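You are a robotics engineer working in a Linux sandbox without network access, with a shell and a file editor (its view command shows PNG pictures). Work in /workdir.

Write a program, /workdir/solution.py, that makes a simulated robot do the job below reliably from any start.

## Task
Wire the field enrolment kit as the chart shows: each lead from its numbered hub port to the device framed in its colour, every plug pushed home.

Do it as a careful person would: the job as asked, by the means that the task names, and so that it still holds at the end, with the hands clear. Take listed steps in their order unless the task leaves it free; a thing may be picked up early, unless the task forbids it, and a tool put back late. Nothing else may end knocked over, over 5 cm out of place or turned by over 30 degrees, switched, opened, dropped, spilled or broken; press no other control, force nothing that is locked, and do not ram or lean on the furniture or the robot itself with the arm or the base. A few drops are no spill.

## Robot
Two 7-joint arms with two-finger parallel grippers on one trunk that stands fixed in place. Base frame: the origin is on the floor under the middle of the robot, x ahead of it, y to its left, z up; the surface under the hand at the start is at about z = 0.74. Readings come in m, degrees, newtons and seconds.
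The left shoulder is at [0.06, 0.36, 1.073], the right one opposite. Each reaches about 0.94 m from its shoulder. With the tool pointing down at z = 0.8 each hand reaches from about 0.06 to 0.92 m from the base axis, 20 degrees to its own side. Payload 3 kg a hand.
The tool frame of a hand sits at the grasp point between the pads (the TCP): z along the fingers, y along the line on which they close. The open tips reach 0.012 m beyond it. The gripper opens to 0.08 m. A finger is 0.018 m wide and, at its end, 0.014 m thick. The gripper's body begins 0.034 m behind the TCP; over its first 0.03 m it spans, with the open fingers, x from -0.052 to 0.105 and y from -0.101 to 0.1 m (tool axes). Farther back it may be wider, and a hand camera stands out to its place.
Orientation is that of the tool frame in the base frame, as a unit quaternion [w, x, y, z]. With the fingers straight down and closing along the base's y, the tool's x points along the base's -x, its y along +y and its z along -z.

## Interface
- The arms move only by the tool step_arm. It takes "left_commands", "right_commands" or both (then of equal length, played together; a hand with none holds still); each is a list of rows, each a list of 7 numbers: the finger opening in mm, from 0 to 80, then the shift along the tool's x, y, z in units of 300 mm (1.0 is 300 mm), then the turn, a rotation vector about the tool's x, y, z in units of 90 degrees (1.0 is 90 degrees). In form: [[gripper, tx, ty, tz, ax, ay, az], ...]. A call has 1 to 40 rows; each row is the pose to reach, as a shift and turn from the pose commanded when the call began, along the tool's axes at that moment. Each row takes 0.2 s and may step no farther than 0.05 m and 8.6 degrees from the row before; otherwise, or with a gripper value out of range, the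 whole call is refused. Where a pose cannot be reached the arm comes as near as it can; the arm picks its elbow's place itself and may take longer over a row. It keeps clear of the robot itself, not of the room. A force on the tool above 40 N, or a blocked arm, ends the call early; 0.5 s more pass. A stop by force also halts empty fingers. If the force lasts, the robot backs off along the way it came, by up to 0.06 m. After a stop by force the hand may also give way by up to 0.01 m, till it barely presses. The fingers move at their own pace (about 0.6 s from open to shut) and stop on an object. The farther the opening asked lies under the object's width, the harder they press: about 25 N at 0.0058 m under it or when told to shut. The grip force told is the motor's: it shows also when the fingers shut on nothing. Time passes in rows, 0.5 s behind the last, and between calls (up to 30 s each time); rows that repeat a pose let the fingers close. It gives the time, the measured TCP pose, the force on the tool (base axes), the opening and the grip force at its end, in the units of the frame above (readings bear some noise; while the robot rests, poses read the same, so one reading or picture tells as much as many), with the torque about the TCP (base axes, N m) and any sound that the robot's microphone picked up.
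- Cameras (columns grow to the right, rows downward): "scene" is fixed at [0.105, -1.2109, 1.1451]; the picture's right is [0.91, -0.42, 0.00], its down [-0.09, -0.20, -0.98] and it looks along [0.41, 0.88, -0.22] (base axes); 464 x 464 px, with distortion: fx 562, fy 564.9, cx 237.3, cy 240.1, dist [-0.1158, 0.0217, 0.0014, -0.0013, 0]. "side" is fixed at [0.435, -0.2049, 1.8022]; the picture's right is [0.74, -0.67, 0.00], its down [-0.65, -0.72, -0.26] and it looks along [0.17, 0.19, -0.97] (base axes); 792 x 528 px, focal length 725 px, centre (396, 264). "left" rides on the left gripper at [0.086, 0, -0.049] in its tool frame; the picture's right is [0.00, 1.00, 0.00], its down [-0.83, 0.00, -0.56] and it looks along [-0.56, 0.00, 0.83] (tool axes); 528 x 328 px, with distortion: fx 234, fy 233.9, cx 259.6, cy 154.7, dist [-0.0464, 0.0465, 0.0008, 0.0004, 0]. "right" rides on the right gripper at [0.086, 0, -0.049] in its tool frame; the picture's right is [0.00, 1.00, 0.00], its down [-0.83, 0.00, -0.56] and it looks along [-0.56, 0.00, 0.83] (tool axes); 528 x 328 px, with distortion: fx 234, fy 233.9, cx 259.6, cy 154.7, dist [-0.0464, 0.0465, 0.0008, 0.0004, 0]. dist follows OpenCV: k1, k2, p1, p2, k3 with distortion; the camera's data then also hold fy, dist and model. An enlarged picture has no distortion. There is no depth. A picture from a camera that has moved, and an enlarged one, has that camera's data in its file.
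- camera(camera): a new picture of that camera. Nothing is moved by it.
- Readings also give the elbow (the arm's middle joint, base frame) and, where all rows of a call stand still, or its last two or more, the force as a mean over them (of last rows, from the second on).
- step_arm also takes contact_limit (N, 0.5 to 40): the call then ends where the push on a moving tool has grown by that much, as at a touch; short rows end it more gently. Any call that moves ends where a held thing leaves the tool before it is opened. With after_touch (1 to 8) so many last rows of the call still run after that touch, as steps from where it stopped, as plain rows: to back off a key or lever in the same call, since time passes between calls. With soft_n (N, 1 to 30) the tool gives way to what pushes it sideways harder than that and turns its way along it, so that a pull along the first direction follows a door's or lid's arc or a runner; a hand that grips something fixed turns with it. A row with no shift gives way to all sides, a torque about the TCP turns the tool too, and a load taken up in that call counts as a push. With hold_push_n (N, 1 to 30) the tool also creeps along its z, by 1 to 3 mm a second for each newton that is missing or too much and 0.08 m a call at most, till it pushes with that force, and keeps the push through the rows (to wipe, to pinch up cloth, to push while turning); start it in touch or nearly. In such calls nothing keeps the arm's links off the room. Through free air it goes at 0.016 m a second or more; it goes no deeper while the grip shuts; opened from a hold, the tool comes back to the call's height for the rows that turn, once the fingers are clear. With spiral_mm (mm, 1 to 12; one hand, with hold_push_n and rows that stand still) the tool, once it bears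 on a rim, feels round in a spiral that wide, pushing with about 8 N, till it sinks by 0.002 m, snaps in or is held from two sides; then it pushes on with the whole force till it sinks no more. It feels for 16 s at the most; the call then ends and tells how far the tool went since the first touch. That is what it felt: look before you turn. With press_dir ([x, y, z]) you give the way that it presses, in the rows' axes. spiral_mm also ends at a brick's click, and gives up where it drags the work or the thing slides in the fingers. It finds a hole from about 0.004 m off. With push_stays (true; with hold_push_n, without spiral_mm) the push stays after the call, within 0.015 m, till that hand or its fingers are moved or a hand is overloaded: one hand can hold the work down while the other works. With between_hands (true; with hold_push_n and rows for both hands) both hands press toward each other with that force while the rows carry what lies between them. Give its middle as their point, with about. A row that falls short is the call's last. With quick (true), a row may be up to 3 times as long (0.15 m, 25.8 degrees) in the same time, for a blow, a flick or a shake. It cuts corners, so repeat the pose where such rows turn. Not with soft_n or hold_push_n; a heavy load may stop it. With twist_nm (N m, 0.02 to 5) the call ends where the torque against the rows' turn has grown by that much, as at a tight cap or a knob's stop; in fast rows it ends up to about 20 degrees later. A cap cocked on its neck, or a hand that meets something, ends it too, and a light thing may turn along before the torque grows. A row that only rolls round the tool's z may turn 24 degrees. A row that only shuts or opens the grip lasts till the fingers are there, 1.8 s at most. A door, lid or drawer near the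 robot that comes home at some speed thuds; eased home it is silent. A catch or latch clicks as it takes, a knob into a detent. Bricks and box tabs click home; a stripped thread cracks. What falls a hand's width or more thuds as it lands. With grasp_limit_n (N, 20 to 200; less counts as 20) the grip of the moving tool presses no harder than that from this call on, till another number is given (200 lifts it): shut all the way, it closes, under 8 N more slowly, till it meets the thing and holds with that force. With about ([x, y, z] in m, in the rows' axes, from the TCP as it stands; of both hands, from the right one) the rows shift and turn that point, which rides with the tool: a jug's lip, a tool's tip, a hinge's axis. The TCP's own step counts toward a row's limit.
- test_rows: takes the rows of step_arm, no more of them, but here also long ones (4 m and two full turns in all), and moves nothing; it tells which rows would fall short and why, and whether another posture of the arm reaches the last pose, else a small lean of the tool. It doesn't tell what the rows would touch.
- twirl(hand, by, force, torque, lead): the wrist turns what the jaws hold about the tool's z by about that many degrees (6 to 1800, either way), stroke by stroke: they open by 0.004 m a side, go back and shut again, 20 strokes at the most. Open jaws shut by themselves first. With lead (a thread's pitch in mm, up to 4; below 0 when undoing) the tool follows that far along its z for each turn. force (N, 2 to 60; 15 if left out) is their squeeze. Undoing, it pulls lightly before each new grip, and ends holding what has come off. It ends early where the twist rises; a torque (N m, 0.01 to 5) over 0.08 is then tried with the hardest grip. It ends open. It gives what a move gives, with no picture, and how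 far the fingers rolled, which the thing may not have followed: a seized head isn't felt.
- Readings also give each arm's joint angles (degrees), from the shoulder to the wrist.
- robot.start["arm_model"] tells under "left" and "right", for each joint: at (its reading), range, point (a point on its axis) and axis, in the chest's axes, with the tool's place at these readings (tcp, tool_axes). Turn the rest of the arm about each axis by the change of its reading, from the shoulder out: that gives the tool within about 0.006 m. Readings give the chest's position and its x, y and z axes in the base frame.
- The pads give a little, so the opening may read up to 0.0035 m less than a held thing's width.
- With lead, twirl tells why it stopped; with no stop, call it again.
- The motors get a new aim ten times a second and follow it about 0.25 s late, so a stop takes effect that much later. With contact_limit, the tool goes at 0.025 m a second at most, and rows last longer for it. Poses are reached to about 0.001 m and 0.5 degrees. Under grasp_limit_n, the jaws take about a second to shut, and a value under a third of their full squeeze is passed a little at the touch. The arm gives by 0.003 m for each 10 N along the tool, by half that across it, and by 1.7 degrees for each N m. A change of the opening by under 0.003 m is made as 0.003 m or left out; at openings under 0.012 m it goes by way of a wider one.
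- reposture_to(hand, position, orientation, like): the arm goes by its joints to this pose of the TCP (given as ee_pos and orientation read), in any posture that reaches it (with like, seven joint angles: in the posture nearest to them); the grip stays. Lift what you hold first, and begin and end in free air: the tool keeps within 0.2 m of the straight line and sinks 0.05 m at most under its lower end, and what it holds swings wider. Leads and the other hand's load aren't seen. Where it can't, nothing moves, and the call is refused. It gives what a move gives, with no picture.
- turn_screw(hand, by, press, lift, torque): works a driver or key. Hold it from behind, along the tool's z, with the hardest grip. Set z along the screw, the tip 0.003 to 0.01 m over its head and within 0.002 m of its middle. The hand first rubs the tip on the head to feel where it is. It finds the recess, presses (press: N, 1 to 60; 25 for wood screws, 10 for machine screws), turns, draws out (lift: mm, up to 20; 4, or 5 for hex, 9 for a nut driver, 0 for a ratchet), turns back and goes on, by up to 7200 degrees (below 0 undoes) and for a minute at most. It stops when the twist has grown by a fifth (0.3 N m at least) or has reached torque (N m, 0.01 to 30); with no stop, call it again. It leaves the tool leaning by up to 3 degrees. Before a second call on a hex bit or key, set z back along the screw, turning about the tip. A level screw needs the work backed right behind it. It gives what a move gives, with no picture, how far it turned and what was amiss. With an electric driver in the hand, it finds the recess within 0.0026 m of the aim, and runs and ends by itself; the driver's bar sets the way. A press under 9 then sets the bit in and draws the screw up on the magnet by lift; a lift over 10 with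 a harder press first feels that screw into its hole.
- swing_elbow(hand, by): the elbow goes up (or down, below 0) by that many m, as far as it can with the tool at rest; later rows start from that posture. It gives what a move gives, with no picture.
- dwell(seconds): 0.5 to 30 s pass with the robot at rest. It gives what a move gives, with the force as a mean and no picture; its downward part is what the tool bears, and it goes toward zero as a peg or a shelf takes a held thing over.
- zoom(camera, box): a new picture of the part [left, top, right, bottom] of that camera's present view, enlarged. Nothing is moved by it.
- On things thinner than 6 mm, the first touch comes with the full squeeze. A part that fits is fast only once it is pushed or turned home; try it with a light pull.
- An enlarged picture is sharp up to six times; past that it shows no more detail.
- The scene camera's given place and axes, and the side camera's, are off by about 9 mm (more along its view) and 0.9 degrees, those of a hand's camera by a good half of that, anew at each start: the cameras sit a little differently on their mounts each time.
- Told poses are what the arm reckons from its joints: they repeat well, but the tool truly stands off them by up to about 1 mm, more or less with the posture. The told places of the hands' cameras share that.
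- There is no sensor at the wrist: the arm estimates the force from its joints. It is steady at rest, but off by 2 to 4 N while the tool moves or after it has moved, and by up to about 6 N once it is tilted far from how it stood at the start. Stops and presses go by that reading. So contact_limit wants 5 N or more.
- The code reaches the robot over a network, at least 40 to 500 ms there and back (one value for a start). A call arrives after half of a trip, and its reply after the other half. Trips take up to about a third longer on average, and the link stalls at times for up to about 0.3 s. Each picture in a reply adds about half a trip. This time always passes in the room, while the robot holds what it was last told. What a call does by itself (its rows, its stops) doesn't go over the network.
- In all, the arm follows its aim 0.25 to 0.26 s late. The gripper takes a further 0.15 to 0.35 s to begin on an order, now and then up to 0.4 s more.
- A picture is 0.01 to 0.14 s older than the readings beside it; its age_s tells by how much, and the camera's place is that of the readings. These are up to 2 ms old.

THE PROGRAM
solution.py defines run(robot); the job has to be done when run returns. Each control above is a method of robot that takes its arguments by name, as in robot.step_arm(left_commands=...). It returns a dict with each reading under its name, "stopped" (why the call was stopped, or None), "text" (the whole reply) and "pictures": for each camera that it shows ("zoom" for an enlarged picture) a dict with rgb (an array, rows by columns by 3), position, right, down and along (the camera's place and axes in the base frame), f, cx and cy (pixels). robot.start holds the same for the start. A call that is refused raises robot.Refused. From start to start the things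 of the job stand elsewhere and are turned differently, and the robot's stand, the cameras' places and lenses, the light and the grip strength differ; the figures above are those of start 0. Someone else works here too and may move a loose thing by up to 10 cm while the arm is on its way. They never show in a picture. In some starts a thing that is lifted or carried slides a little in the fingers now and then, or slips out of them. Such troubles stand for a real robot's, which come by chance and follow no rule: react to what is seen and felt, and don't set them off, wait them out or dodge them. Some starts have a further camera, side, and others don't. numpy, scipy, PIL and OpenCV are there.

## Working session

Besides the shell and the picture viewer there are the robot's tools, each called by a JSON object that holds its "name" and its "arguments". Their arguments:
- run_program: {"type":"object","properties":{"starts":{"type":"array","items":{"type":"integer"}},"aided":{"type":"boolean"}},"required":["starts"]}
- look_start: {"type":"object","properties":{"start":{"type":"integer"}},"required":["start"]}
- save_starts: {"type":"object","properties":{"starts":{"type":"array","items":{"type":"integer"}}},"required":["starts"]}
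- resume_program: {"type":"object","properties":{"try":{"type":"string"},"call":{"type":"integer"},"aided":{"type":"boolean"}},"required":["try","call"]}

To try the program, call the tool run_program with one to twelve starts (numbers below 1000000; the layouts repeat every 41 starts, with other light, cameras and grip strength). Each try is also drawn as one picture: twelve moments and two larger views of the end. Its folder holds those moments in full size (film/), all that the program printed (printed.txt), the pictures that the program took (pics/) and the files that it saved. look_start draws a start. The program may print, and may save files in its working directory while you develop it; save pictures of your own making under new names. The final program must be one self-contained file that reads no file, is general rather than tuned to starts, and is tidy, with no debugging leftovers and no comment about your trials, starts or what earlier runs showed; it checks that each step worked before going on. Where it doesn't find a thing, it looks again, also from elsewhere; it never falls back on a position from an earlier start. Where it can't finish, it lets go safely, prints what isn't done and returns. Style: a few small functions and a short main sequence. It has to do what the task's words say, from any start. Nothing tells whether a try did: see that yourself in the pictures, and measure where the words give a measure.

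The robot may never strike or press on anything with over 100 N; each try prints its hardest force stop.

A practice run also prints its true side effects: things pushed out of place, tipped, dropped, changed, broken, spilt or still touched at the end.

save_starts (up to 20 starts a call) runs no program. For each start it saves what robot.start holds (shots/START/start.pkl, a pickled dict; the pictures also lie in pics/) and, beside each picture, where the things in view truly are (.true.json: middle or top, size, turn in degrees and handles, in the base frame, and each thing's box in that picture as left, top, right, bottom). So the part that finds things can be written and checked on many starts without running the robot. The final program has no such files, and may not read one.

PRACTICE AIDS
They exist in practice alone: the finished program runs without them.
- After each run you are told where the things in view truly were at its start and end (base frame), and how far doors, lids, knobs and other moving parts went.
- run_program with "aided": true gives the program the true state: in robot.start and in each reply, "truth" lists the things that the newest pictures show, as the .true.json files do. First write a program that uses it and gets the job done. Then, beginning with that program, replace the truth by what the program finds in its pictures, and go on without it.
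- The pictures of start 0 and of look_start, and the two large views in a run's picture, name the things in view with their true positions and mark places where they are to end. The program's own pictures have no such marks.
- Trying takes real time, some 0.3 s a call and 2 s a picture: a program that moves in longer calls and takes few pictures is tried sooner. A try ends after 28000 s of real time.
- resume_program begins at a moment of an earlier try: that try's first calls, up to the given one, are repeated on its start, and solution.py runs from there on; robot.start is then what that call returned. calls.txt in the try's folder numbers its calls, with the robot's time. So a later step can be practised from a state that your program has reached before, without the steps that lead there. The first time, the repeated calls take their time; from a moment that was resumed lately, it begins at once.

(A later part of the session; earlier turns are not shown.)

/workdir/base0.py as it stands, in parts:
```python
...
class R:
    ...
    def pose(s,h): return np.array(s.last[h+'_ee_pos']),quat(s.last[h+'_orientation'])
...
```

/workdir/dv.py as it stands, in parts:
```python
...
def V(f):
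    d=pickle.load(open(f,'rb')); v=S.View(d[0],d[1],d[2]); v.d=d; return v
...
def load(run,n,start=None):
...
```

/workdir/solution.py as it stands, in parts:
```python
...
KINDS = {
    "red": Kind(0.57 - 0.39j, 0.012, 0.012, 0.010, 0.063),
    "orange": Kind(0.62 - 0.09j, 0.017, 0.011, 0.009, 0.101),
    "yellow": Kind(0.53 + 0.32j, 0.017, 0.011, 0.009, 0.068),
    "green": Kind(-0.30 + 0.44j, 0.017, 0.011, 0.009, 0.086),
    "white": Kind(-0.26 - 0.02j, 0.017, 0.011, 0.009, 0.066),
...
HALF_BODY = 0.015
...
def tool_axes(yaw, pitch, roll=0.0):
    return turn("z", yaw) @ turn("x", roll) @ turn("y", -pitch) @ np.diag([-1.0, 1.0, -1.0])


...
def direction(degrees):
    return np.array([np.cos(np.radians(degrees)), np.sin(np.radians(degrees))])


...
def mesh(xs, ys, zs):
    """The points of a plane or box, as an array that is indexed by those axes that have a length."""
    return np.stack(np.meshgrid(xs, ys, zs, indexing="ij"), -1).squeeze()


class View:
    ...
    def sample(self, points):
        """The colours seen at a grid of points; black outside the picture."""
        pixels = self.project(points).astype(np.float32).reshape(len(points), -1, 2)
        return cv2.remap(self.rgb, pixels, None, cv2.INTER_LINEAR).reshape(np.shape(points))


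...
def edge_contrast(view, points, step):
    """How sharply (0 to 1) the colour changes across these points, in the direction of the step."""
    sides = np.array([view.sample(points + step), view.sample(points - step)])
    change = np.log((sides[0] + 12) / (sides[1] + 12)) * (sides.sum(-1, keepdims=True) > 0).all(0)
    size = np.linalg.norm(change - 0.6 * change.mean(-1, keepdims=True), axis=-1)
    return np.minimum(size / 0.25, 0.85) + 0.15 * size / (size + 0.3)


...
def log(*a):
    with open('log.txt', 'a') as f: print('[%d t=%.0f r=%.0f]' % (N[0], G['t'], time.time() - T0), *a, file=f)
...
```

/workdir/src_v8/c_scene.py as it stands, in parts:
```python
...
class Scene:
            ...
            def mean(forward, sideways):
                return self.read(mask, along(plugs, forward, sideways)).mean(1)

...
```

```bash
cd /workdir && (time python3 t_held2.py 024 025 027 028) 2>&1 | grep "ok=0\|^[0-9]*$\|real"; cp held.pkl held0.pkl; python3 - <<'P'
import pickle,numpy as np
rows=pickle.load(open('held.pkl','rb'))
t=np.array([[r[6],r[9]-90,r[5],r[8],r[3] or 0,r[4]] for r in rows if r[9]==r[9]])
print(len(t)); 
for lo,hi in ((-90,-12),(-12,-6),(-6,-3),(-3,3),(3,6),(6,12),(12,90)):
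    m=(t[:,1]>=lo)&(t[:,1]<hi); print(lo,hi,m.sum(),'ok %.2f'%t[m,4].mean() if m.any() else '',np.round(t[m][:8,:2]).astype(int).tolist())
P
```

```text
024_start1/p135                    white  hub    1 ok=0 p24 lift -0.7 tilt 25 | dx -2.1 dz 0.1 tilt 90 yaw 1
024_start1/p263                    red    hub    1 ok=0 p14 lift 1.8 tilt -2 | dx 5.7 dz -0.5 tilt 90 yaw -0
024_start1/p450                    orange device 1 ok=0 p14 lift 5.5 tilt -4 | dx 17.7 dz -0.4 tilt 90 yaw 4
024_start1/p466                    orange device 1 ok=0 p14 lift 0.8 tilt -2 | dx 0.7 dz 0.5 tilt 89 yaw 1
024_start10/p059                   white  hub    1 ok=0 p14 lift 0.3 tilt 8 | dx -4.8 dz 2.7 tilt 96 yaw 1
024_start10/p278                   red    hub    1 ok=0 p24 lift 0.3 tilt 1 | dx -1.2 dz -0.3 tilt 90 yaw -0
024_start10/p285                   red    hub    0 ok=0 p35 lift 0.0 tilt 1 | dx -1.2 dz 2.9 tilt 101 yaw -0
024_start10/p485                   orange device 1 ok=0 p14 lift 0.5 tilt 0 | dx -0.5 dz 0.2 tilt 90 yaw 1
024_start10/p492                   orange device 0 ok=0 p14 lift 0.3 tilt 1 | dx -0.3 dz 0.2 tilt 91 yaw -0
024_start10/p522                   orange device 1 ok=0 p24 lift 0.0 tilt 1 | dx -1.0 dz 0.4 tilt 90 yaw 1
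024_start10/p529                   orange device 0 ok=0 p32 lift -0.2 tilt 4 | dx -1.0 dz 2.4 tilt 98 yaw -0
024_start10/p928                   orange hub    1 ok=0 p14 lift -0.7 tilt 8 | dx 1.3 dz -0.1 tilt 96 yaw 0
024_start10/p944                   orange hub    1 ok=0 p24 lift 6.3 tilt 1 | dx 0.8 dz 5.2 tilt 72 yaw -1
024_start10/p951                   orange hub    0 ok=0 p35 lift -3.0 tilt 9 | dx -0.6 dz 12.7 tilt 82 yaw -1
024_start11/p485                   green  device 1 ok=0 p14 lift -0.2 tilt 0 | dx -3.0 dz 0.0 tilt 90 yaw 1
024_start13/p104                   blue   hub    1 ok=0 p14 lift 0.5 tilt -2 | dx nan dz nan tilt nan yaw nan
024_start13/p151                   orange hub    1 ok=0 p14 lift 2.5 tilt -3 | dx 14.0 dz -1.8 tilt 91 yaw 0
024_start13/p158                   orange hub    0 ok=0 p14 lift 0.8 tilt 3 | dx 7.7 dz -1.3 tilt 99 yaw 0
024_start13/p197                   orange hub    1 ok=0 p14 lift 5.8 tilt -6 | dx 16.5 dz -0.1 tilt 91 yaw 0
024_start13/p204                   orange hub    0 ok=0 p20 lift -1.7 tilt 12 | dx 4.6 dz -2.6 tilt 105 yaw 0
024_start13/p394                   orange device 1 ok=0 p14 lift 0.0 tilt 0 | dx 0.7 dz -0.4 tilt 90 yaw 1
024_start16/p184                   red    hub    1 ok=0 p14 lift 2.5 tilt -3 | dx 5.7 dz 0.1 tilt 90 yaw -1
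024_start25/p095                   orange hub    1 ok=0 p14 lift 5.8 tilt -8 | dx 16.4 dz -0.5 tilt 88 yaw -0
024_start25/p102                   orange hub    0 ok=0 p23 lift 5.0 tilt 1 | dx 10.5 dz -4.4 tilt 104 yaw -0
024_start25/p325                   orange device 1 ok=0 p14 lift 0.3 tilt 0 | dx -0.7 dz 0.5 tilt 90 yaw -179
024_start25/p367                   yellow device 1 ok=0 p14 lift 2.8 tilt -2 | dx 7.1 dz 0.1 tilt 90 yaw -0
024_start25/p470                   blue   device 1 ok=0 p14 lift -2.7 tilt 10 | dx nan dz nan tilt nan yaw nan
024_start28/p139                   white  hub    1 ok=0 p14 lift -3.7 tilt 8 | dx -3.7 dz 0.1 tilt 90 yaw 1
024_start28/p227                   yellow hub    1 ok=0 p14 lift 1.0 tilt -1 | dx 1.2 dz 0.2 tilt 90 yaw 1
024_start28/p433                   orange device 1 ok=0 p14 lift 0.5 tilt 0 | dx -0.5 dz 0.2 tilt 91 yaw 1
024_start28/p781                   red    hub    1 ok=0 p14 lift 2.3 tilt -3 | dx 5.9 dz 0.2 tilt 90 yaw -0
024_start3/p182                    red    hub    1 ok=0 p14 lift 2.3 tilt -1 | dx 6.8 dz -0.2 tilt 90 yaw -1
024_start3/p788                    orange device 1 ok=0 p14 lift 0.0 tilt 0 | dx -0.5 dz 0.0 tilt 90 yaw -179
024_start37/p1071                  orange device 1 ok=0 p14 lift -3.2 tilt 3 | dx -6.4 dz -0.6 tilt 90 yaw -0
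024_start37/p1081                  orange device 0 ok=0 p14 lift -0.2 tilt -2 | dx -6.1 dz 2.2 tilt 86 yaw -0
024_start37/p553                   yellow device 1 ok=0 p14 lift -0.2 tilt -1 | dx 1.1 dz 0.8 tilt 90 yaw -1
024_start37/p560                   yellow device 0 ok=0 p14 lift 0.3 tilt -1 | dx 0.9 dz 0.9 tilt 90 yaw -1
024_start37/p689                   green  device 1 ok=0 p14 lift 0.8 tilt -3 | dx -0.9 dz 0.6 tilt 87 yaw 1
024_start37/p699                   green  device 0 ok=0 p14 lift 1.3 tilt -3 | dx -1.1 dz 1.2 tilt 87 yaw -0
024_start39/p325                   orange device 1 ok=0 p14 lift 0.8 tilt 0 | dx 0.3 dz 0.0 tilt 90 yaw 1
024_start39/p413                   white  device 1 ok=0 p14 lift -3.0 tilt 2 | dx -8.6 dz -0.1 tilt 90 yaw 0
024_start39/p518                   red    device 1 ok=0 p24 lift 1.0 tilt -1 | dx -1.5 dz 0.4 tilt 88 yaw 1
024_start5/p329                    yellow device 1 ok=0 p14 lift 5.0 tilt -5 | dx 12.7 dz 0.2 tilt 90 yaw -2
024_start5/p336                    yellow device 0 ok=0 p14 lift 0.8 tilt 4 | dx 6.6 dz -1.9 tilt 96 yaw -0
024_start5/p359                    yellow device 1 ok=0 p24 lift 0.8 tilt 0 | dx 0.7 dz -0.2 tilt 90 yaw 0
024_start5/p366                    yellow device 0 ok=0 p33 lift -1.0 tilt 5 | dx 1.0 dz 2.5 tilt 100 yaw 0
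024_start5/p595                    purple device 1 ok=0 p24 lift -0.2 tilt 0 | dx nan dz nan tilt nan yaw nan
024_start5/p628                    orange hub    1 ok=0 p14 lift 6.5 tilt -5 | dx 16.4 dz 0.1 tilt 90 yaw -1
024_start5/p635                    orange hub    0 ok=0 p14 lift 0.3 tilt 11 | dx 7.1 dz -2.3 tilt 105 yaw 0
024_start5/p666                    orange device 1 ok=0 p14 lift 0.3 tilt -1 | dx -1.0 dz 0.6 tilt 90 yaw 1
024_start5/p714                    red    hub    1 ok=0 p24 lift -0.2 tilt 1 | dx -3.0 dz -0.5 tilt 90 yaw -1
024_start5/p721                    red    hub    0 ok=0 p33 lift 1.8 tilt 11 | dx -2.8 dz 2.7 tilt 100 yaw 0
025_start12/p153                   orange hub    1 ok=0 p14 lift 3.8 tilt -11 | dx -2.1 dz 0.1 tilt 90 yaw -180
025_start12/p160                   orange hub    0 ok=0 p25 lift -0.5 tilt -1 | dx -1.0 dz -3.5 tilt 79 yaw -180
025_start12/p184                   orange hub    1 ok=0 p23 lift -1.5 tilt -5 | dx 3.7 dz 1.2 tilt 85 yaw 1
025_start12/p191                   orange hub    0 ok=0 p23 lift 2.0 tilt -5 | dx 3.4 dz 4.8 tilt 82 yaw 0
025_start12/p253                   orange hub    1 ok=0 p32 lift 1.5 tilt 7 | dx 4.4 dz 8.5 tilt 107 yaw 2
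025_start12/p260                   orange hub    0 ok=0 p25 lift 0.3 tilt 1 | dx 3.8 dz 5.4 tilt 101 yaw 0
025_start12/p654                   orange hub    1 ok=0 p14 lift 5.5 tilt 23 | dx -2.1 dz 9.4 tilt 110 yaw 2
025_start19/p102                   orange hub    1 ok=0 p14 lift -0.7 tilt -2 | dx -3.0 dz 3.6 tilt 79 yaw -0
025_start19/p112                   orange hub    0 ok=0 p14 lift -2.0 tilt 6 | dx -3.3 dz 4.5 tilt 80 yaw -1
025_start19/p659                   purple hub    1 ok=0 p24 lift -1.0 tilt 11 | dx nan dz nan tilt nan yaw nan
025_start19/p697                   orange hub    1 ok=0 p32 lift 6.5 tilt 14 | dx -2.0 dz 6.2 tilt 72 yaw 4
025_start19/p707                   orange hub    0 ok=0 p18 lift 3.8 tilt -8 | dx -10.0 dz -3.5 tilt 31 yaw -0
025_start25/p349                   orange device 1 ok=0 p23 lift 0.3 tilt 0 | dx 0.6 dz 0.2 tilt 90 yaw 0
025_start25/p356                   orange device 0 ok=0 p34 lift -0.5 tilt 6 | dx 0.7 dz 3.5 tilt 101 yaw 0
025_start25/p503                   red    device 1 ok=0 p14 lift -0.5 tilt 5 | dx 1.2 dz -0.3 tilt 95 yaw -0
025_start37/p399                   white  device 1 ok=0 p23 lift 1.0 tilt -1 | dx -0.3 dz 0.9 tilt 89 yaw -1
025_start37/p599                   yellow device 1 ok=0 p14 lift 0.5 tilt 8 | dx -0.8 dz 1.6 tilt 98 yaw 1
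025_start37/p621                   yellow device 1 ok=0 p23 lift 1.8 tilt 6 | dx 0.7 dz 1.2 tilt 97 yaw 0
025_start37/p628                   yellow device 0 ok=0 p31 lift 0.8 tilt 20 | dx 0.4 dz 3.1 tilt 105 yaw 0
025_start37/p656                   yellow device 1 ok=0 p14 lift 1.0 tilt 5 | dx -0.2 dz 1.3 tilt 96 yaw 0
025_start38/p344                   yellow hub    1 ok=0 p14 lift 0.0 tilt 1 | dx -1.3 dz 0.2 tilt 90 yaw -0
025_start38/p354                   yellow hub    0 ok=0 p14 lift 0.3 tilt -1 | dx -1.5 dz 0.7 tilt 90 yaw -1
025_start38/p406                   red    hub    1 ok=0 p14 lift 2.5 tilt 0 | dx 5.1 dz 0.6 tilt 92 yaw -1
025_start38/p458                   green  hub    1 ok=0 p14 lift 0.8 tilt 5 | dx -1.6 dz 1.1 tilt 96 yaw -0
025_start38/p509                   orange device 1 ok=0 p23 lift 0.8 tilt 0 | dx -0.1 dz 0.4 tilt 90 yaw -0
025_start38/p516                   orange device 0 ok=0 p32 lift 1.3 tilt 12 | dx -0.3 dz 2.6 tilt 99 yaw -0
025_start6/p116                    white  hub    1 ok=0 p14 lift 1.8 tilt -5 | dx -1.0 dz 2.1 tilt 83 yaw 0
025_start7/p221                    red    hub    1 ok=0 p14 lift 1.5 tilt 5 | dx 0.4 dz 2.2 tilt 96 yaw -1
025_start7/p231                    red    hub    0 ok=0 p14 lift -1.7 tilt 5 | dx 0.2 dz -1.8 tilt 96 yaw -0
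025_start7/p343                    green  hub    1 ok=0 p14 lift 0.5 tilt 0 | dx -0.8 dz 0.3 tilt 90 yaw -0
025_start7/p353                    green  hub    0 ok=0 p14 lift 0.0 tilt 2 | dx -0.9 dz 0.3 tilt 91 yaw 1
025_start7/p378                    green  hub    1 ok=0 p14 lift 1.0 tilt -3 | dx -0.2 dz 0.4 tilt 87 yaw -1
025_start7/p385                    green  hub    0 ok=0 p14 lift 1.3 tilt -1 | dx -0.3 dz 1.0 tilt 87 yaw -1
025_start7/p689                    white  hub    1 ok=0 p14 lift 1.8 tilt -2 | dx 3.1 dz 0.5 tilt 88 yaw -1
025_start8/p141                    orange hub    1 ok=0 p14 lift 4.5 tilt -12 | dx -6.9 dz 0.7 tilt 94 yaw -0
025_start8/p151                    orange hub    0 ok=0 p26 lift -0.2 tilt -1 | dx -4.6 dz -3.5 tilt 105 yaw -0
025_start8/p247                    purple hub    1 ok=0 p14 lift 1.0 tilt 4 | dx nan dz nan tilt nan yaw nan
025_start8/p424                    purple hub    1 ok=0 p14 lift 1.0 tilt 5 | dx nan dz nan tilt nan yaw nan
025_start8/p527                    orange device 1 ok=0 p23 lift 1.3 tilt -1 | dx -0.8 dz 0.9 tilt 89 yaw -0
027_start12/p164                   orange hub    1 ok=0 p14 lift -2.5 tilt -8 | dx -13.8 dz -0.3 tilt 90 yaw -180
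027_start12/p175                   orange hub    0 ok=0 p22 lift -0.5 tilt 0 | dx -14.6 dz 0.2 tilt 81 yaw -180
027_start12/p718                   orange hub    1 ok=0 p14 lift 2.0 tilt -11 | dx -0.6 dz 4.3 tilt 90 yaw 179
027_start15/p528                   orange hub    1 ok=0 p14 lift -1.2 tilt 5 | dx -0.6 dz 3.3 tilt 77 yaw -1
027_start15/p535                   orange hub    0 ok=0 p9 lift 2.0 tilt -5 | dx -1.1 dz 4.8 tilt 72 yaw -1
027_start17/p584                   purple device 1 ok=0 p28 lift 0.0 tilt 0 | dx nan dz nan tilt nan yaw nan
027_start17/p591                   purple device 0 ok=0 p28 lift 0.5 tilt 0 | dx nan dz nan tilt nan yaw nan
027_start18/p573                   white  device 1 ok=0 p23 lift -3.0 tilt 8 | dx -7.2 dz -1.0 tilt 95 yaw 0
027_start18/p710                   blue   device 1 ok=0 p23 lift 5.5 tilt -7 | dx nan dz nan tilt nan yaw nan
027_start18/p717                   blue   device 0 ok=0 p29 lift 0.3 tilt 0 | dx nan dz nan tilt nan yaw nan
027_start19/p658                   white  device 1 ok=0 p14 lift 1.3 tilt -2 | dx 1.4 dz 0.1 tilt 89 yaw 0
027_start19/p665                   white  device 0 ok=0 p14 lift 0.8 tilt 0 | dx 1.2 dz 0.0 tilt 91 yaw -1
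027_start19/p985                   orange hub    1 ok=0 p32 lift 5.5 tilt 23 | dx -0.9 dz 5.9 tilt 69 yaw 179
027_start19/p995                   orange hub    0 ok=0 p9 lift 1.0 tilt -6 | dx -9.3 dz -3.7 tilt 25 yaw -180
027_start20/p276                   orange device 1 ok=0 p23 lift -1.0 tilt 5 | dx -1.3 dz -1.3 tilt 96 yaw -0
027_start21/p116                   blue   hub    1 ok=0 p14 lift 1.8 tilt 0 | dx nan dz nan tilt nan yaw nan
027_start22/p575                   red    device 1 ok=0 p24 lift -1.7 tilt 8 | dx -0.9 dz 0.1 tilt 90 yaw 1
027_start22/p585                   red    device 0 ok=0 p15 lift 0.3 tilt 1 | dx -1.5 dz 1.4 tilt 84 yaw -0
027_start37/p324                   green  hub    1 ok=0 p14 lift 0.8 tilt 0 | dx -1.5 dz 0.9 tilt 91 yaw -0
027_start37/p335                   green  hub    0 ok=0 p14 lift 0.0 tilt 0 | dx -1.0 dz 0.2 tilt 91 yaw -0
027_start37/p368                   green  hub    1 ok=0 p23 lift 1.0 tilt 0 | dx -1.0 dz 0.7 tilt 90 yaw -1
027_start37/p379                   green  hub    0 ok=0 p23 lift 0.0 tilt 0 | dx -0.9 dz -0.9 tilt 90 yaw -0
027_start37/p409                   green  hub    1 ok=0 p14 lift 0.5 tilt -1 | dx -1.2 dz 0.1 tilt 90 yaw -1
027_start37/p420                   green  hub    0 ok=0 p14 lift 0.3 tilt -1 | dx -1.4 dz -0.2 tilt 90 yaw -0
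027_start37/p448                   green  hub    1 ok=0 p14 lift 0.5 tilt -1 | dx -1.1 dz 0.2 tilt 90 yaw -0
027_start37/p557                   yellow device 1 ok=0 p14 lift 0.8 tilt -1 | dx -0.5 dz 0.0 tilt 90 yaw -0
027_start37/p564                   yellow device 0 ok=0 p14 lift 0.5 tilt -1 | dx -0.7 dz 0.1 tilt 90 yaw -0
027_start37/p653                   yellow device 1 ok=0 p14 lift -0.2 tilt 1 | dx -0.8 dz 0.5 tilt 90 yaw -0
027_start37/p680                   orange device 1 ok=0 p14 lift 0.0 tilt 0 | dx 1.3 dz -0.5 tilt 90 yaw -0
027_start37/p754                   green  device 1 ok=0 p14 lift 0.5 tilt -2 | dx 0.8 dz -0.1 tilt 88 yaw 1
027_start37/p761                   green  device 0 ok=0 p14 lift 0.8 tilt -2 | dx 0.3 dz -0.0 tilt 88 yaw 1
027_start37/p788                   green  device 1 ok=0 p14 lift 0.8 tilt -1 | dx 0.2 dz -0.5 tilt 90 yaw -0
027_start37/p795                   green  device 0 ok=0 p15 lift 0.0 tilt 0 | dx 0.8 dz -0.2 tilt 91 yaw -0
028_start17/p301                   yellow hub    1 ok=0 p14 lift 0.8 tilt 0 | dx -0.8 dz 1.0 tilt 89 yaw -0
028_start20/p492                   yellow device 1 ok=0 p14 lift -0.2 tilt 1 | dx -0.6 dz -0.5 tilt 90 yaw -1
028_start26/p458                   green  device 1 ok=0 p14 lift -0.2 tilt 0 | dx -1.6 dz 0.4 tilt 90 yaw 1
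028_start27/p379                   yellow hub    1 ok=0 p23 lift 6.0 tilt 0 | dx -1.4 dz 6.0 tilt 67 yaw 1
028_start27/p386                   yellow hub    0 ok=0 p23 lift -0.5 tilt -3 | dx -1.3 dz -0.4 tilt 67 yaw 1
028_start29/p346                   purple hub    1 ok=0 p15 lift -0.2 tilt 1 | dx nan dz nan tilt nan yaw nan
028_start29/p356                   purple hub    0 ok=0 p14 lift -0.2 tilt 0 | dx nan dz nan tilt nan yaw nan
028_start29/p383                   purple hub    1 ok=0 p14 lift -1.0 tilt 7 | dx nan dz nan tilt nan yaw nan
028_start29/p390                   purple hub    0 ok=0 p7 lift 3.5 tilt 40 | dx nan dz nan tilt nan yaw nan
028_start29/p407                   purple hub    1 ok=0 p14 lift 0.0 tilt 2 | dx nan dz nan tilt nan yaw nan
028_start29/p414                   purple hub    0 ok=0 p14 lift 0.0 tilt 0 | dx nan dz nan tilt nan yaw nan
028_start29/p445                   purple hub    1 ok=0 p14 lift 0.0 tilt 3 | dx nan dz nan tilt nan yaw nan
028_start29/p452                   purple hub    0 ok=0 p14 lift -0.2 tilt 0 | dx nan dz nan tilt nan yaw nan
028_start30/p516                   purple device 1 ok=0 p28 lift 0.8 tilt 0 | dx nan dz nan tilt nan yaw nan
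028_start30/p523                   purple device 0 ok=0 p29 lift -0.5 tilt 1 | dx nan dz nan tilt nan yaw nan
028_start32/p460                   white  device 1 ok=0 p14 lift -3.0 tilt 4 | dx -7.7 dz -0.4 tilt 90 yaw -1
028_start32/p470                   white  device 0 ok=0 p10 lift 0.0 tilt -1 | dx -8.0 dz 2.9 tilt 84 yaw -0
762

real	1m1.016s
575
-90 -12 11 ok 0.18 [[1, -18], [14, -18], [-8, -59], [5, -13], [-5, -18], [-12, -16], [23, -21], [-6, -65]]
-12 -6 16 ok 0.56 [[9, -8], [-6, -7], [-7, -10], [-1, -11], [-5, -8], [-7, -8], [-2, -11], [6, -10]]
-6 -3 16 ok 0.75 [[-4, -4], [-2, -4], [-3, -4], [-4, -6], [-2, -4], [-5, -5], [-4, -6], [-3, -5]]
-3 3 469 ok 0.85 [[25, 0], [-1, -3], [-2, 0], [-2, 0], [1, 0], [0, 0], [-1, 0], [-4, 0]]
3 6 31 ok 0.90 [[3, 4], [3, 4], [4, 5], [-1, 3], [0, 4], [0, 3], [5, 4], [3, 3]]
6 12 25 ok 0.28 [[8, 6], [1, 11], [4, 8], [8, 6], [3, 9], [3, 7], [4, 6], [5, 10]]
12 90 7 ok 0.00 [[12, 15], [1, 14], [11, 15], [7, 17], [23, 20], [20, 15], [-1, 15]]
```

```bash
cd /workdir && cat > t_held4.py <<'P'
"variants of see_held: error of the tip's height and of the tilt"
from dv import *
from solution import *
import sys
rows=pickle.load(open('held0.pkl','rb'))
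def terms(view,pivot,middle,kind):
    view.rgb = cv2.GaussianBlur(view.rgb, (0, 0), 1.2)
    trials = mesh(np.arange(-0.007, 0.012, 0.00025), [-0.0012, 0.0, 0.0012], np.arange(-28, 60)).reshape(-1, 3)
    lift, aside, tilt = trials.T
    cos, sin = direction(tilt)
    def line(forward, up):
        x, _, z = middle - pivot + [forward, 0, up]
        points = pivot + np.stack([x * cos - z * sin, aside, x * sin + z * cos + lift], -1)
        return points[:, None] + mesh(0.0, kind.width * np.array([-0.38, -0.31, 0.31, 0.38]), 0.0)
    def hues(points):
        shades = np.log(12 + view.sample(points))
        return shades - shades.mean(-1, keepdims=True)
    long, high, step = HALF_BODY - 0.0008, kind.height / 2 - 0.0003, np.array([0, 0, 0.0005])
    e1=edge_contrast(view, line(long, high), step).mean(1); e2=edge_contrast(view, line(-long, -high), step).mean(1); e3=edge_contrast(view, line(-long, high), step).mean(1)
    inside = hues(np.hstack([line(long, high - 0.001), line(0, high), line(-long, high), line(-long, 0), line(-long, 0.001 - high)]))
    mottle = np.linalg.norm(inside.std(1), axis=-1)
    inside2 = hues(np.hstack([line(-long, high-.001), line(-long, 0), line(-long, 0.001 - high)]))
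    mottle2 = np.linalg.norm(inside2.std(1), axis=-1)
    own, above = inside2.mean(1), hues(line(-long, high + 0.0012)).mean(1)
    spill2=np.clip((own * above).sum(1) / ((own * own).sum(1) + 0.1) - 0.15, 0, 0.4)
    own, above = inside.mean(1), hues(line(long, high + 0.0012)).mean(1)
    edge_on = np.radians(tilt) + np.arctan2(view.origin[2] - pivot[2], pivot[0] - view.origin[0])
    spill = np.clip((own * above).sum(1) / ((own * own).sum(1) + 0.1) - 0.15, 0, 0.4)
    return np.float16([e1,e2,e3,mottle,mottle2,edge_on,spill,spill2]),trials
out=[]
for r in rows:
    v=V('runs/'+r[0]); pose=v.d[4]; socket,gp,back,y=v.d[6][:4]; kind=KINDS[socket[0]]; rise=gp[2]-kind.height/2
    pivot = pose[:3] + 0.008 * tool_axes(*pose[3:])[:, 2]; middle=pose[:3]+[back,0,-rise]
    t,trials=terms(v,pivot,middle,kind); out.append((r,t,middle-pivot))
pickle.dump((out,trials),open('/tmp/held_terms.pkl','wb'))
P
time python3 t_held4.py; cat > t_held5.py <<'P'
import pickle,numpy as np,sys
out,trials=pickle.load(open('/tmp/held_terms.pkl','rb')); lift,aside,tilt=trials.T; sin=np.sin(np.radians(tilt))
def old(t,m):
    e1,e2,e3,mo,mo2,eo,sp,sp2=t
    return e1+e2-2*mo-2*sp*(eo<.1)-.007*abs(tilt)-25*abs(lift)-9*((tilt<-12)|(lift>.007))
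def new(k=.007,base=0,w=25):
    def f(t,m):
        e1,e2,e3,mo,mo2,eo,sp,sp2=t
        rest=-(m[0]+.024)*np.minimum(sin,0); hid=eo<.03
        return np.where(hid,e3+e2-2*mo2-2*sp2-base,e1+e2-2*mo-2*sp*(eo<.1))-k*abs(tilt)-w*np.where(hid,abs(lift-rest),np.minimum(abs(lift),abs(lift-rest)+.002))
    return f
def ev(f,show=False):
    bad=[];ch=[];res=[]
    for r,t,m in out:
        t=t.astype(np.float32); b=np.argmax(f(t,m)); L,T=lift[b]*1e3,tilt[b]
        if r[9]==r[9] and abs(r[7])<4 and abs(r[10])<10:
            tip=L+(m[0]*1e3+24)*np.sin(np.radians(T)); true=r[8]+24*np.sin(np.radians(r[9]-90)); res.append(abs(tip-true))
            if abs(tip-true)>2.5: bad.append('%s %s %.1f/%.0f true dz%.1f/%.0f e%.1f'%(r[0][:-12],r[1][0][:3],L,T,r[8],r[9]-90,tip-true))
        elif abs(T-r[6])>2: ch.append('%s %s ok%s %.1f/%.0f -> %.1f/%.0f'%(r[0][:-12],r[1][0][:3],r[3],r[5],r[6],L,T))
    print('n',len(res),'bad',len(bad),'>1.5:',sum(np.array(res)>1.5),'changed',len(ch))
    if show: print('\n'.join(bad)); print('\n'.join(ch))
if __name__=='__main__':
    ev(old,True); ev(new(),True)
P
python3 t_held5.py
```

```text
n 510 bad 16 >1.5: 27 changed 0
024_start1/p135 whi -0.7/25 true dz0.1/0 e12.6
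024_start10/p285 red 0.0/1 true dz2.9/11 e-7.0
024_start10/p529 ora -0.2/4 true dz2.4/8 e-4.0
024_start10/p944 ora 6.3/1 true dz5.2/-18 e8.9
024_start10/p951 ora -3.0/9 true dz12.7/-8 e-7.9
024_start13/p633 ora 2.3/2 true dz1.5/-3 e3.0
024_start39/p525 red -0.2/3 true dz2.2/7 e-3.9
024_start5/p366 yel -1.0/5 true dz2.5/10 e-5.2
025_start12/p184 ora -1.5/-5 true dz1.2/-5 e-3.0
025_start12/p260 ora 0.3/1 true dz5.4/11 e-9.2
025_start12/p488 yel -0.5/-3 true dz0.6/0 e-2.6
025_start19/p697 ora 6.5/14 true dz6.2/-18 e14.7
025_start25/p356 ora -0.5/6 true dz3.5/11 e-5.7
027_start15/p528 ora -1.2/5 true dz3.3/-13 e3.3
028_start27/p379 yel 6.0/0 true dz6.0/-23 e9.4
028_start27/p386 yel -0.5/-3 true dz-0.4/-23 e7.8

n 510 bad 22 >1.5: 33 changed 19
024_start1/p135 whi -0.7/25 true dz0.1/0 e12.6
024_start10/p285 red 11.3/-23 true dz2.9/11 e-7.2
024_start10/p529 ora -0.2/4 true dz2.4/8 e-4.0
024_start10/p944 ora 6.3/1 true dz5.2/-18 e8.9
024_start10/p951 ora -3.0/9 true dz12.7/-8 e-7.9
024_start11/p116 yel 11.3/-22 true dz-2.3/-3 e4.3
024_start16/p325 ora 11.8/-6 true dz1.2/-6 e10.1
024_start39/p525 red 11.8/-28 true dz2.2/7 e-6.4
024_start5/p366 yel -1.0/5 true dz2.5/10 e-5.2
025_start12/p184 ora -1.5/-5 true dz1.2/-5 e-3.0
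025_start12/p260 ora 0.3/1 true dz5.4/11 e-9.2
025_start12/p488 yel -0.5/-3 true dz0.6/0 e-2.6
025_start19/p697 ora 6.5/14 true dz6.2/-18 e14.7
025_start25/p356 ora -0.5/6 true dz3.5/11 e-5.7
025_start25/p503 red 7.0/-16 true dz-0.3/5 e-2.5
025_start37/p621 yel 11.8/-23 true dz1.2/7 e-3.3
025_start38/p516 ora 0.0/0 true dz2.6/9 e-6.4
027_start22/p129 whi 0.3/-16 true dz2.2/-7 e-6.8
027_start22/p585 red -1.5/-14 true dz1.4/-6 e-7.1
028_start27/p379 yel 6.0/0 true dz6.0/-23 e9.4
028_start27/p386 yel -0.5/-3 true dz-0.4/-23 e7.8
028_start27/p670 red 10.0/-5 true dz0.4/0 e7.2
024_start1/p450 ora ok0 5.5/-4 -> 11.0/-22
024_start13/p204 ora ok0 -1.7/12 -> 7.0/5
025_start19/p524 pur ok1 -0.5/2 -> 0.3/-1
027_start12/p718 ora ok0 2.0/-11 -> 11.5/-23
027_start18/p710 blu ok0 5.5/-7 -> 5.0/-12
027_start19/p985 ora ok0 5.5/23 -> 7.3/-15
028_start15/p606 pur ok1 -1.0/5 -> -0.2/0
028_start19/p716 pur ok1 0.0/3 -> 0.3/-1
028_start23/p476 pur ok1 0.3/2 -> 0.8/-1
028_start29/p346 pur ok0 -0.2/1 -> 4.5/-20
028_start29/p356 pur ok0 -0.2/0 -> 4.5/-20
028_start29/p383 pur ok0 -1.0/7 -> 6.5/-13
028_start29/p390 pur ok0 3.5/40 -> 7.8/-27
028_start29/p407 pur ok0 0.0/2 -> 4.5/-21
028_start29/p414 pur ok0 0.0/0 -> 4.3/-17
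028_start29/p445 pur ok0 0.0/3 -> 4.8/-20
028_start29/p452 pur ok0 -0.2/0 -> 4.0/-15
028_start29/p704 pur ok1 3.5/-7 -> 3.3/-11
028_start30/p546 pur ok1 0.3/0 -> 11.8/-21
real	2m35.389s
user	2m21.711s
sys	0m11.408s
```

```bash
cd /workdir && wc -l src/*.py && cat src/a_base.py
```

```text
  208 src/a_base.py
  188 src/b_kit.py
  180 src/c_scene.py
  458 src/d_act.py
  135 src/e_plan.py
   25 src/exp1.py
   35 src/exp2.py
   30 src/exp3.py
    7 src/exp4.py
   18 src/exp5.py
   36 src/exp6.py
    1 src/m_rake.py
  102 src/xdev.py
   21 src/xexp.py
    1 src/xstate.py
 1445 total
"""Wire the enrolment kit: each lead from its numbered hub port to the device framed in its colour.

Places are given in the kit's frame (m): x = 0 on the kit's face and negative in front of it,
y = 0 at the hub's middle port, z = 0 on the table. A hand's pose is (x, y, z, yaw, pitch, roll):
yaw 0 looks at the kit, and a positive pitch leans the hand back over the cord of a held plug.
"""
import contextlib
import copy
import itertools
from collections import Counter, namedtuple

import cv2
import numpy as np
from scipy import ndimage, optimize
from scipy.spatial.transform import Rotation

TABLE_Z = 0.74
TABLE_EDGE = -0.323
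PORT_Z = 0.04
PORT_Y = 0.038 * np.arange(3, -4, -1)
CAMERA_AT = np.array([0.086, 0.0, -0.049])
CAMERA_ALONG = np.array([-0.56, 0.0, 0.83])
ELBOW_ON_TOP = [0, 10, 0, 120, 0, 60, 0]

# A lead's tint (see chroma), its plugs' size and the height of its device.
Kind = namedtuple("Kind", "tint width height tip device")
KINDS = {
    "red": Kind(0.57 - 0.39j, 0.012, 0.012, 0.010, 0.063),
    "orange": Kind(0.62 - 0.09j, 0.017, 0.011, 0.009, 0.101),
    "yellow": Kind(0.53 + 0.32j, 0.017, 0.011, 0.009, 0.068),
    "green": Kind(-0.30 + 0.44j, 0.017, 0.011, 0.009, 0.086),
    "white": Kind(-0.26 - 0.02j, 0.017, 0.011, 0.009, 0.066),
    "blue": Kind(-0.83 - 0.19j, 0.015, 0.013, 0.013, 0.071),
    "purple": Kind(-0.53 - 0.39j, 0.020, 0.0125, 0.009, 0.111),
}
HUB_HEIGHT = 0.076
HALF_BODY = 0.015
CORD_SPAN = 0.5
CORD_WIDTH = 0.005
SPREAD_Y = 0.52
MOST_ATTEMPTS = 18
Plug = namedtuple("Plug", "colour x y heading score")
UNSEEN = -1


# ---------------------------------------------------------------- geometry

def turn(axis, degrees):
    cos, sin = direction(degrees)
    return np.roll([[1.0, 0.0, 0.0], [0.0, cos, -sin], [0.0, sin, cos]], "xyz".index(axis), (0, 1))


def tool_axes(yaw, pitch, roll=0.0):
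    return turn("z", yaw) @ turn("x", roll) @ turn("y", -pitch) @ np.diag([-1.0, 1.0, -1.0])


def wrap(degrees):
    return (degrees + 180.0) % 360.0 - 180.0


def direction(degrees):
    return np.array([np.cos(np.radians(degrees)), np.sin(np.radians(degrees))])


def bearing(vector):
    return np.degrees(np.arctan2(vector[1], vector[0]))


def extent(change):
    """The size of a change of pose, with a degree counted as a millimetre."""
    return np.linalg.norm(change * [1, 1, 1, 0.001, 0.001, 0.001])


def aim(target, yaw, pitch, distance):
    """The pose in which the hand's camera looks at a point from this distance."""
    return np.array([*(target - tool_axes(yaw, pitch) @ (CAMERA_AT + distance * CAMERA_ALONG)), yaw, pitch, 0.0])


def mesh(xs, ys, zs):
    """The points of a plane or box, as an array that is indexed by those axes that have a length."""
    return np.stack(np.meshgrid(xs, ys, zs, indexing="ij"), -1).squeeze()


class View:
    """A picture and its camera, in the kit's frame."""

    def __init__(self, picture, frame, mount):
        self.picture = picture
        self.rgb = np.asarray(picture["rgb"], np.float32)
        axes = np.stack([picture[key] for key in ("right", "down", "along")], 1)
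        to_kit = turn("z", -frame[3])
        self.origin = to_kit @ (picture["position"] + axes @ mount[:3] - frame[:3])
        self.axes = to_kit @ axes @ Rotation.from_rotvec(mount[3:], degrees=True).as_matrix()

    def project(self, points):
        picture, local = self.picture, (np.asarray(points) - self.origin) @ self.axes
        depth = np.maximum(local[..., 2], 1e-3)
        x, y = np.clip(local[..., 0] / depth, -1.6, 1.6), np.clip(local[..., 1] / depth, -1.6, 1.6)
        if "dist" in picture:
            k1, k2, p1, p2, k3 = picture["dist"]
            r2 = x * x + y * y
            gain = 1 + r2 * (k1 + r2 * (k2 + r2 * k3))
            x, y = (x * gain + 2 * p1 * x * y + p2 * (r2 + 2 * x * x),
                    y * gain + 2 * p2 * x * y + p1 * (r2 + 2 * y * y))
        return np.stack([picture["cx"] + picture["f"] * x,
                         picture["cy"] + picture.get("fy", picture["f"]) * y], -1)

    def sample(self, points):
        """The colours seen at a grid of points; black outside the picture."""
        pixels = self.project(points).astype(np.float32).reshape(len(points), -1, 2)
        return cv2.remap(self.rgb, pixels, None, cv2.INTER_LINEAR).reshape(np.shape(points))


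# ---------------------------------------------------------------- the hands

class Hand:
    """One arm, with its own estimate of the kit's frame and of its camera's mounting error."""

    def __init__(self, robot, name):
        self.robot, self.name, self.reply = robot, name, robot.start
        self.side = 1 if name == "left" else -1
        self.shoulder = np.add(robot.start["chest position"], robot.start["arm_model"][name]["point"][0])
        self.frame = np.array([0.0, 0.0, TABLE_Z, 0.0])
        self.mount = np.zeros(6)
        self.grip = 80
        self.pose = self.measured(0.0)
        self.snapped = False

    def reading(self, key):
        return np.array(self.reply[f"{self.name}_{key}"])

    def measured(self, near=None):
        """The pose as read, with its yaw within half a turn of the given or else the commanded one."""
        near, to_kit = self.pose[3] if near is None else near, turn("z", -self.frame[3])
        axes = to_kit @ Rotation.from_quat(np.roll(self.reading("orientation"), -1)).as_matrix()
        yaw, roll, pitch = Rotation.from_matrix(axes @ tool_axes(0, 0)).as_euler("ZXY", degrees=True)
        place = to_kit @ (self.reading("ee_pos") - self.frame[:3])
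        return np.array([*place, near + wrap(yaw - near), -pitch, roll])

    def set_frame(self, frame):
        self.frame = np.array(frame)
        self.pose = self.measured()

    def spare_reach(self, pose):
        """How far (m) this pose lies within the arm's stretch and its wrist's range; negative if out of reach."""
        to_base = turn("z", self.frame[3])
        along = to_base @ tool_axes(*pose[3:])[:, 2]
        span = self.frame[:3] + to_base @ pose[:3] - 0.207 * along - self.shoulder
        rise = span @ along
        yaw = self.side * (pose[3] + self.frame[3] - bearing(span))
        out = np.linalg.norm(span - rise * along) - 0.088
        stretch = np.hypot(rise, out)
        bend = np.degrees(np.arctan2(out, rise) - np.arccos(min((stretch + 0.0478 / stretch) / 0.786, 1)))
        return min(0.712 - stretch, stretch - 0.225, 0.002 * min(124 - yaw, 160 + yaw, 2 * (16 + bend)))

    def rows(self, path):
        axes = tool_axes(*self.pose[3:])
        return [[float(self.grip), *((pose[:3] - self.pose[:3]) @ axes / 0.3).tolist(),
                 *(Rotation.from_matrix(axes.T @ tool_axes(*pose[3:])).as_rotvec(degrees=True) / 90).tolist()]
                for pose in path]

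    def move(self, *waypoints, grip=None, step=0.045, hold=0, touching=False, **options):
        """Go through the waypoints (poses, or their first numbers). Returns False if the arm was stopped."""
        self.grip = self.grip if grip is None else grip
        path = [self.pose]
        for waypoint in waypoints:
            change = np.concatenate([waypoint, path[-1][len(waypoint):]]) - path[-1]
            count = int(max(np.linalg.norm(change[:3]) / step, np.linalg.norm(change[3:]) / 8) + 1)
            path += [path[-1] + change * (k + 1) / count for k in range(count)]
        path = path[1:] + [path[-1]] * hold
        for first in range(0, len(path), 40):
            part = path[first:first + 40]
            self.reply = self.robot.step_arm(**{f"{self.name}_commands": self.rows(part)}, **options)
            self.snapped |= "snap" in self.reply["text"].partition("heard")[2]
            error = self.measured((self.pose[3] + part[-1][3]) / 2) - part[-1]
            lost = self.reply["stopped"] or (not touching and extent(error) > 0.004)
            self.pose = part[-1] + error * (1.0 if lost else 0.0 if touching else 0.4)
            if lost:
                break
        return not self.reply["stopped"]

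    def shift(self, dx=0.0, dy=0.0, dz=0.0, **options):
        return self.move(self.pose[:3] + [dx, dy, dz], **options)

    def look(self, box=None):
        """A picture from the hand's camera, enlarged if a box is given."""
        if box is None:
            picture = self.robot.camera(camera=self.name)["pictures"][self.name]
        else:
            picture = self.robot.zoom(camera=self.name, box=[int(edge) for edge in box])["pictures"]["zoom"]
        return View(picture, self.frame, self.mount)

    def off_by(self, pose):
        return extent(self.measured() - pose)

    def unwind(self):
        """Rise into free air and bring the arm's elbow back on top."""
        self.move([*self.pose[:2], max(self.pose[2], 0.15)], [min(self.pose[0], -0.2), self.pose[1], 0.27, 0, 0, 0])
        with contextlib.suppress(self.robot.Refused):
            self.reply = self.robot.reposture_to(hand=self.name, position=(self.shoulder + [0.42, 0, 0]).tolist(),
                                                 orientation=[0, 0, 1, 0], like=ELBOW_ON_TOP)
            self.pose = self.measured(0.0)

    def park(self):
        place = turn("z", -self.frame[3]) @ (self.shoulder + [0.42, 0.34 * self.side, -0.1] - self.frame[:3])
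        if np.linalg.norm(place - self.pose[:3]) > 0.02:
            self.move([*self.pose[:2], max(self.pose[2], 0.15)], [*place, 0, 0, 0])
```

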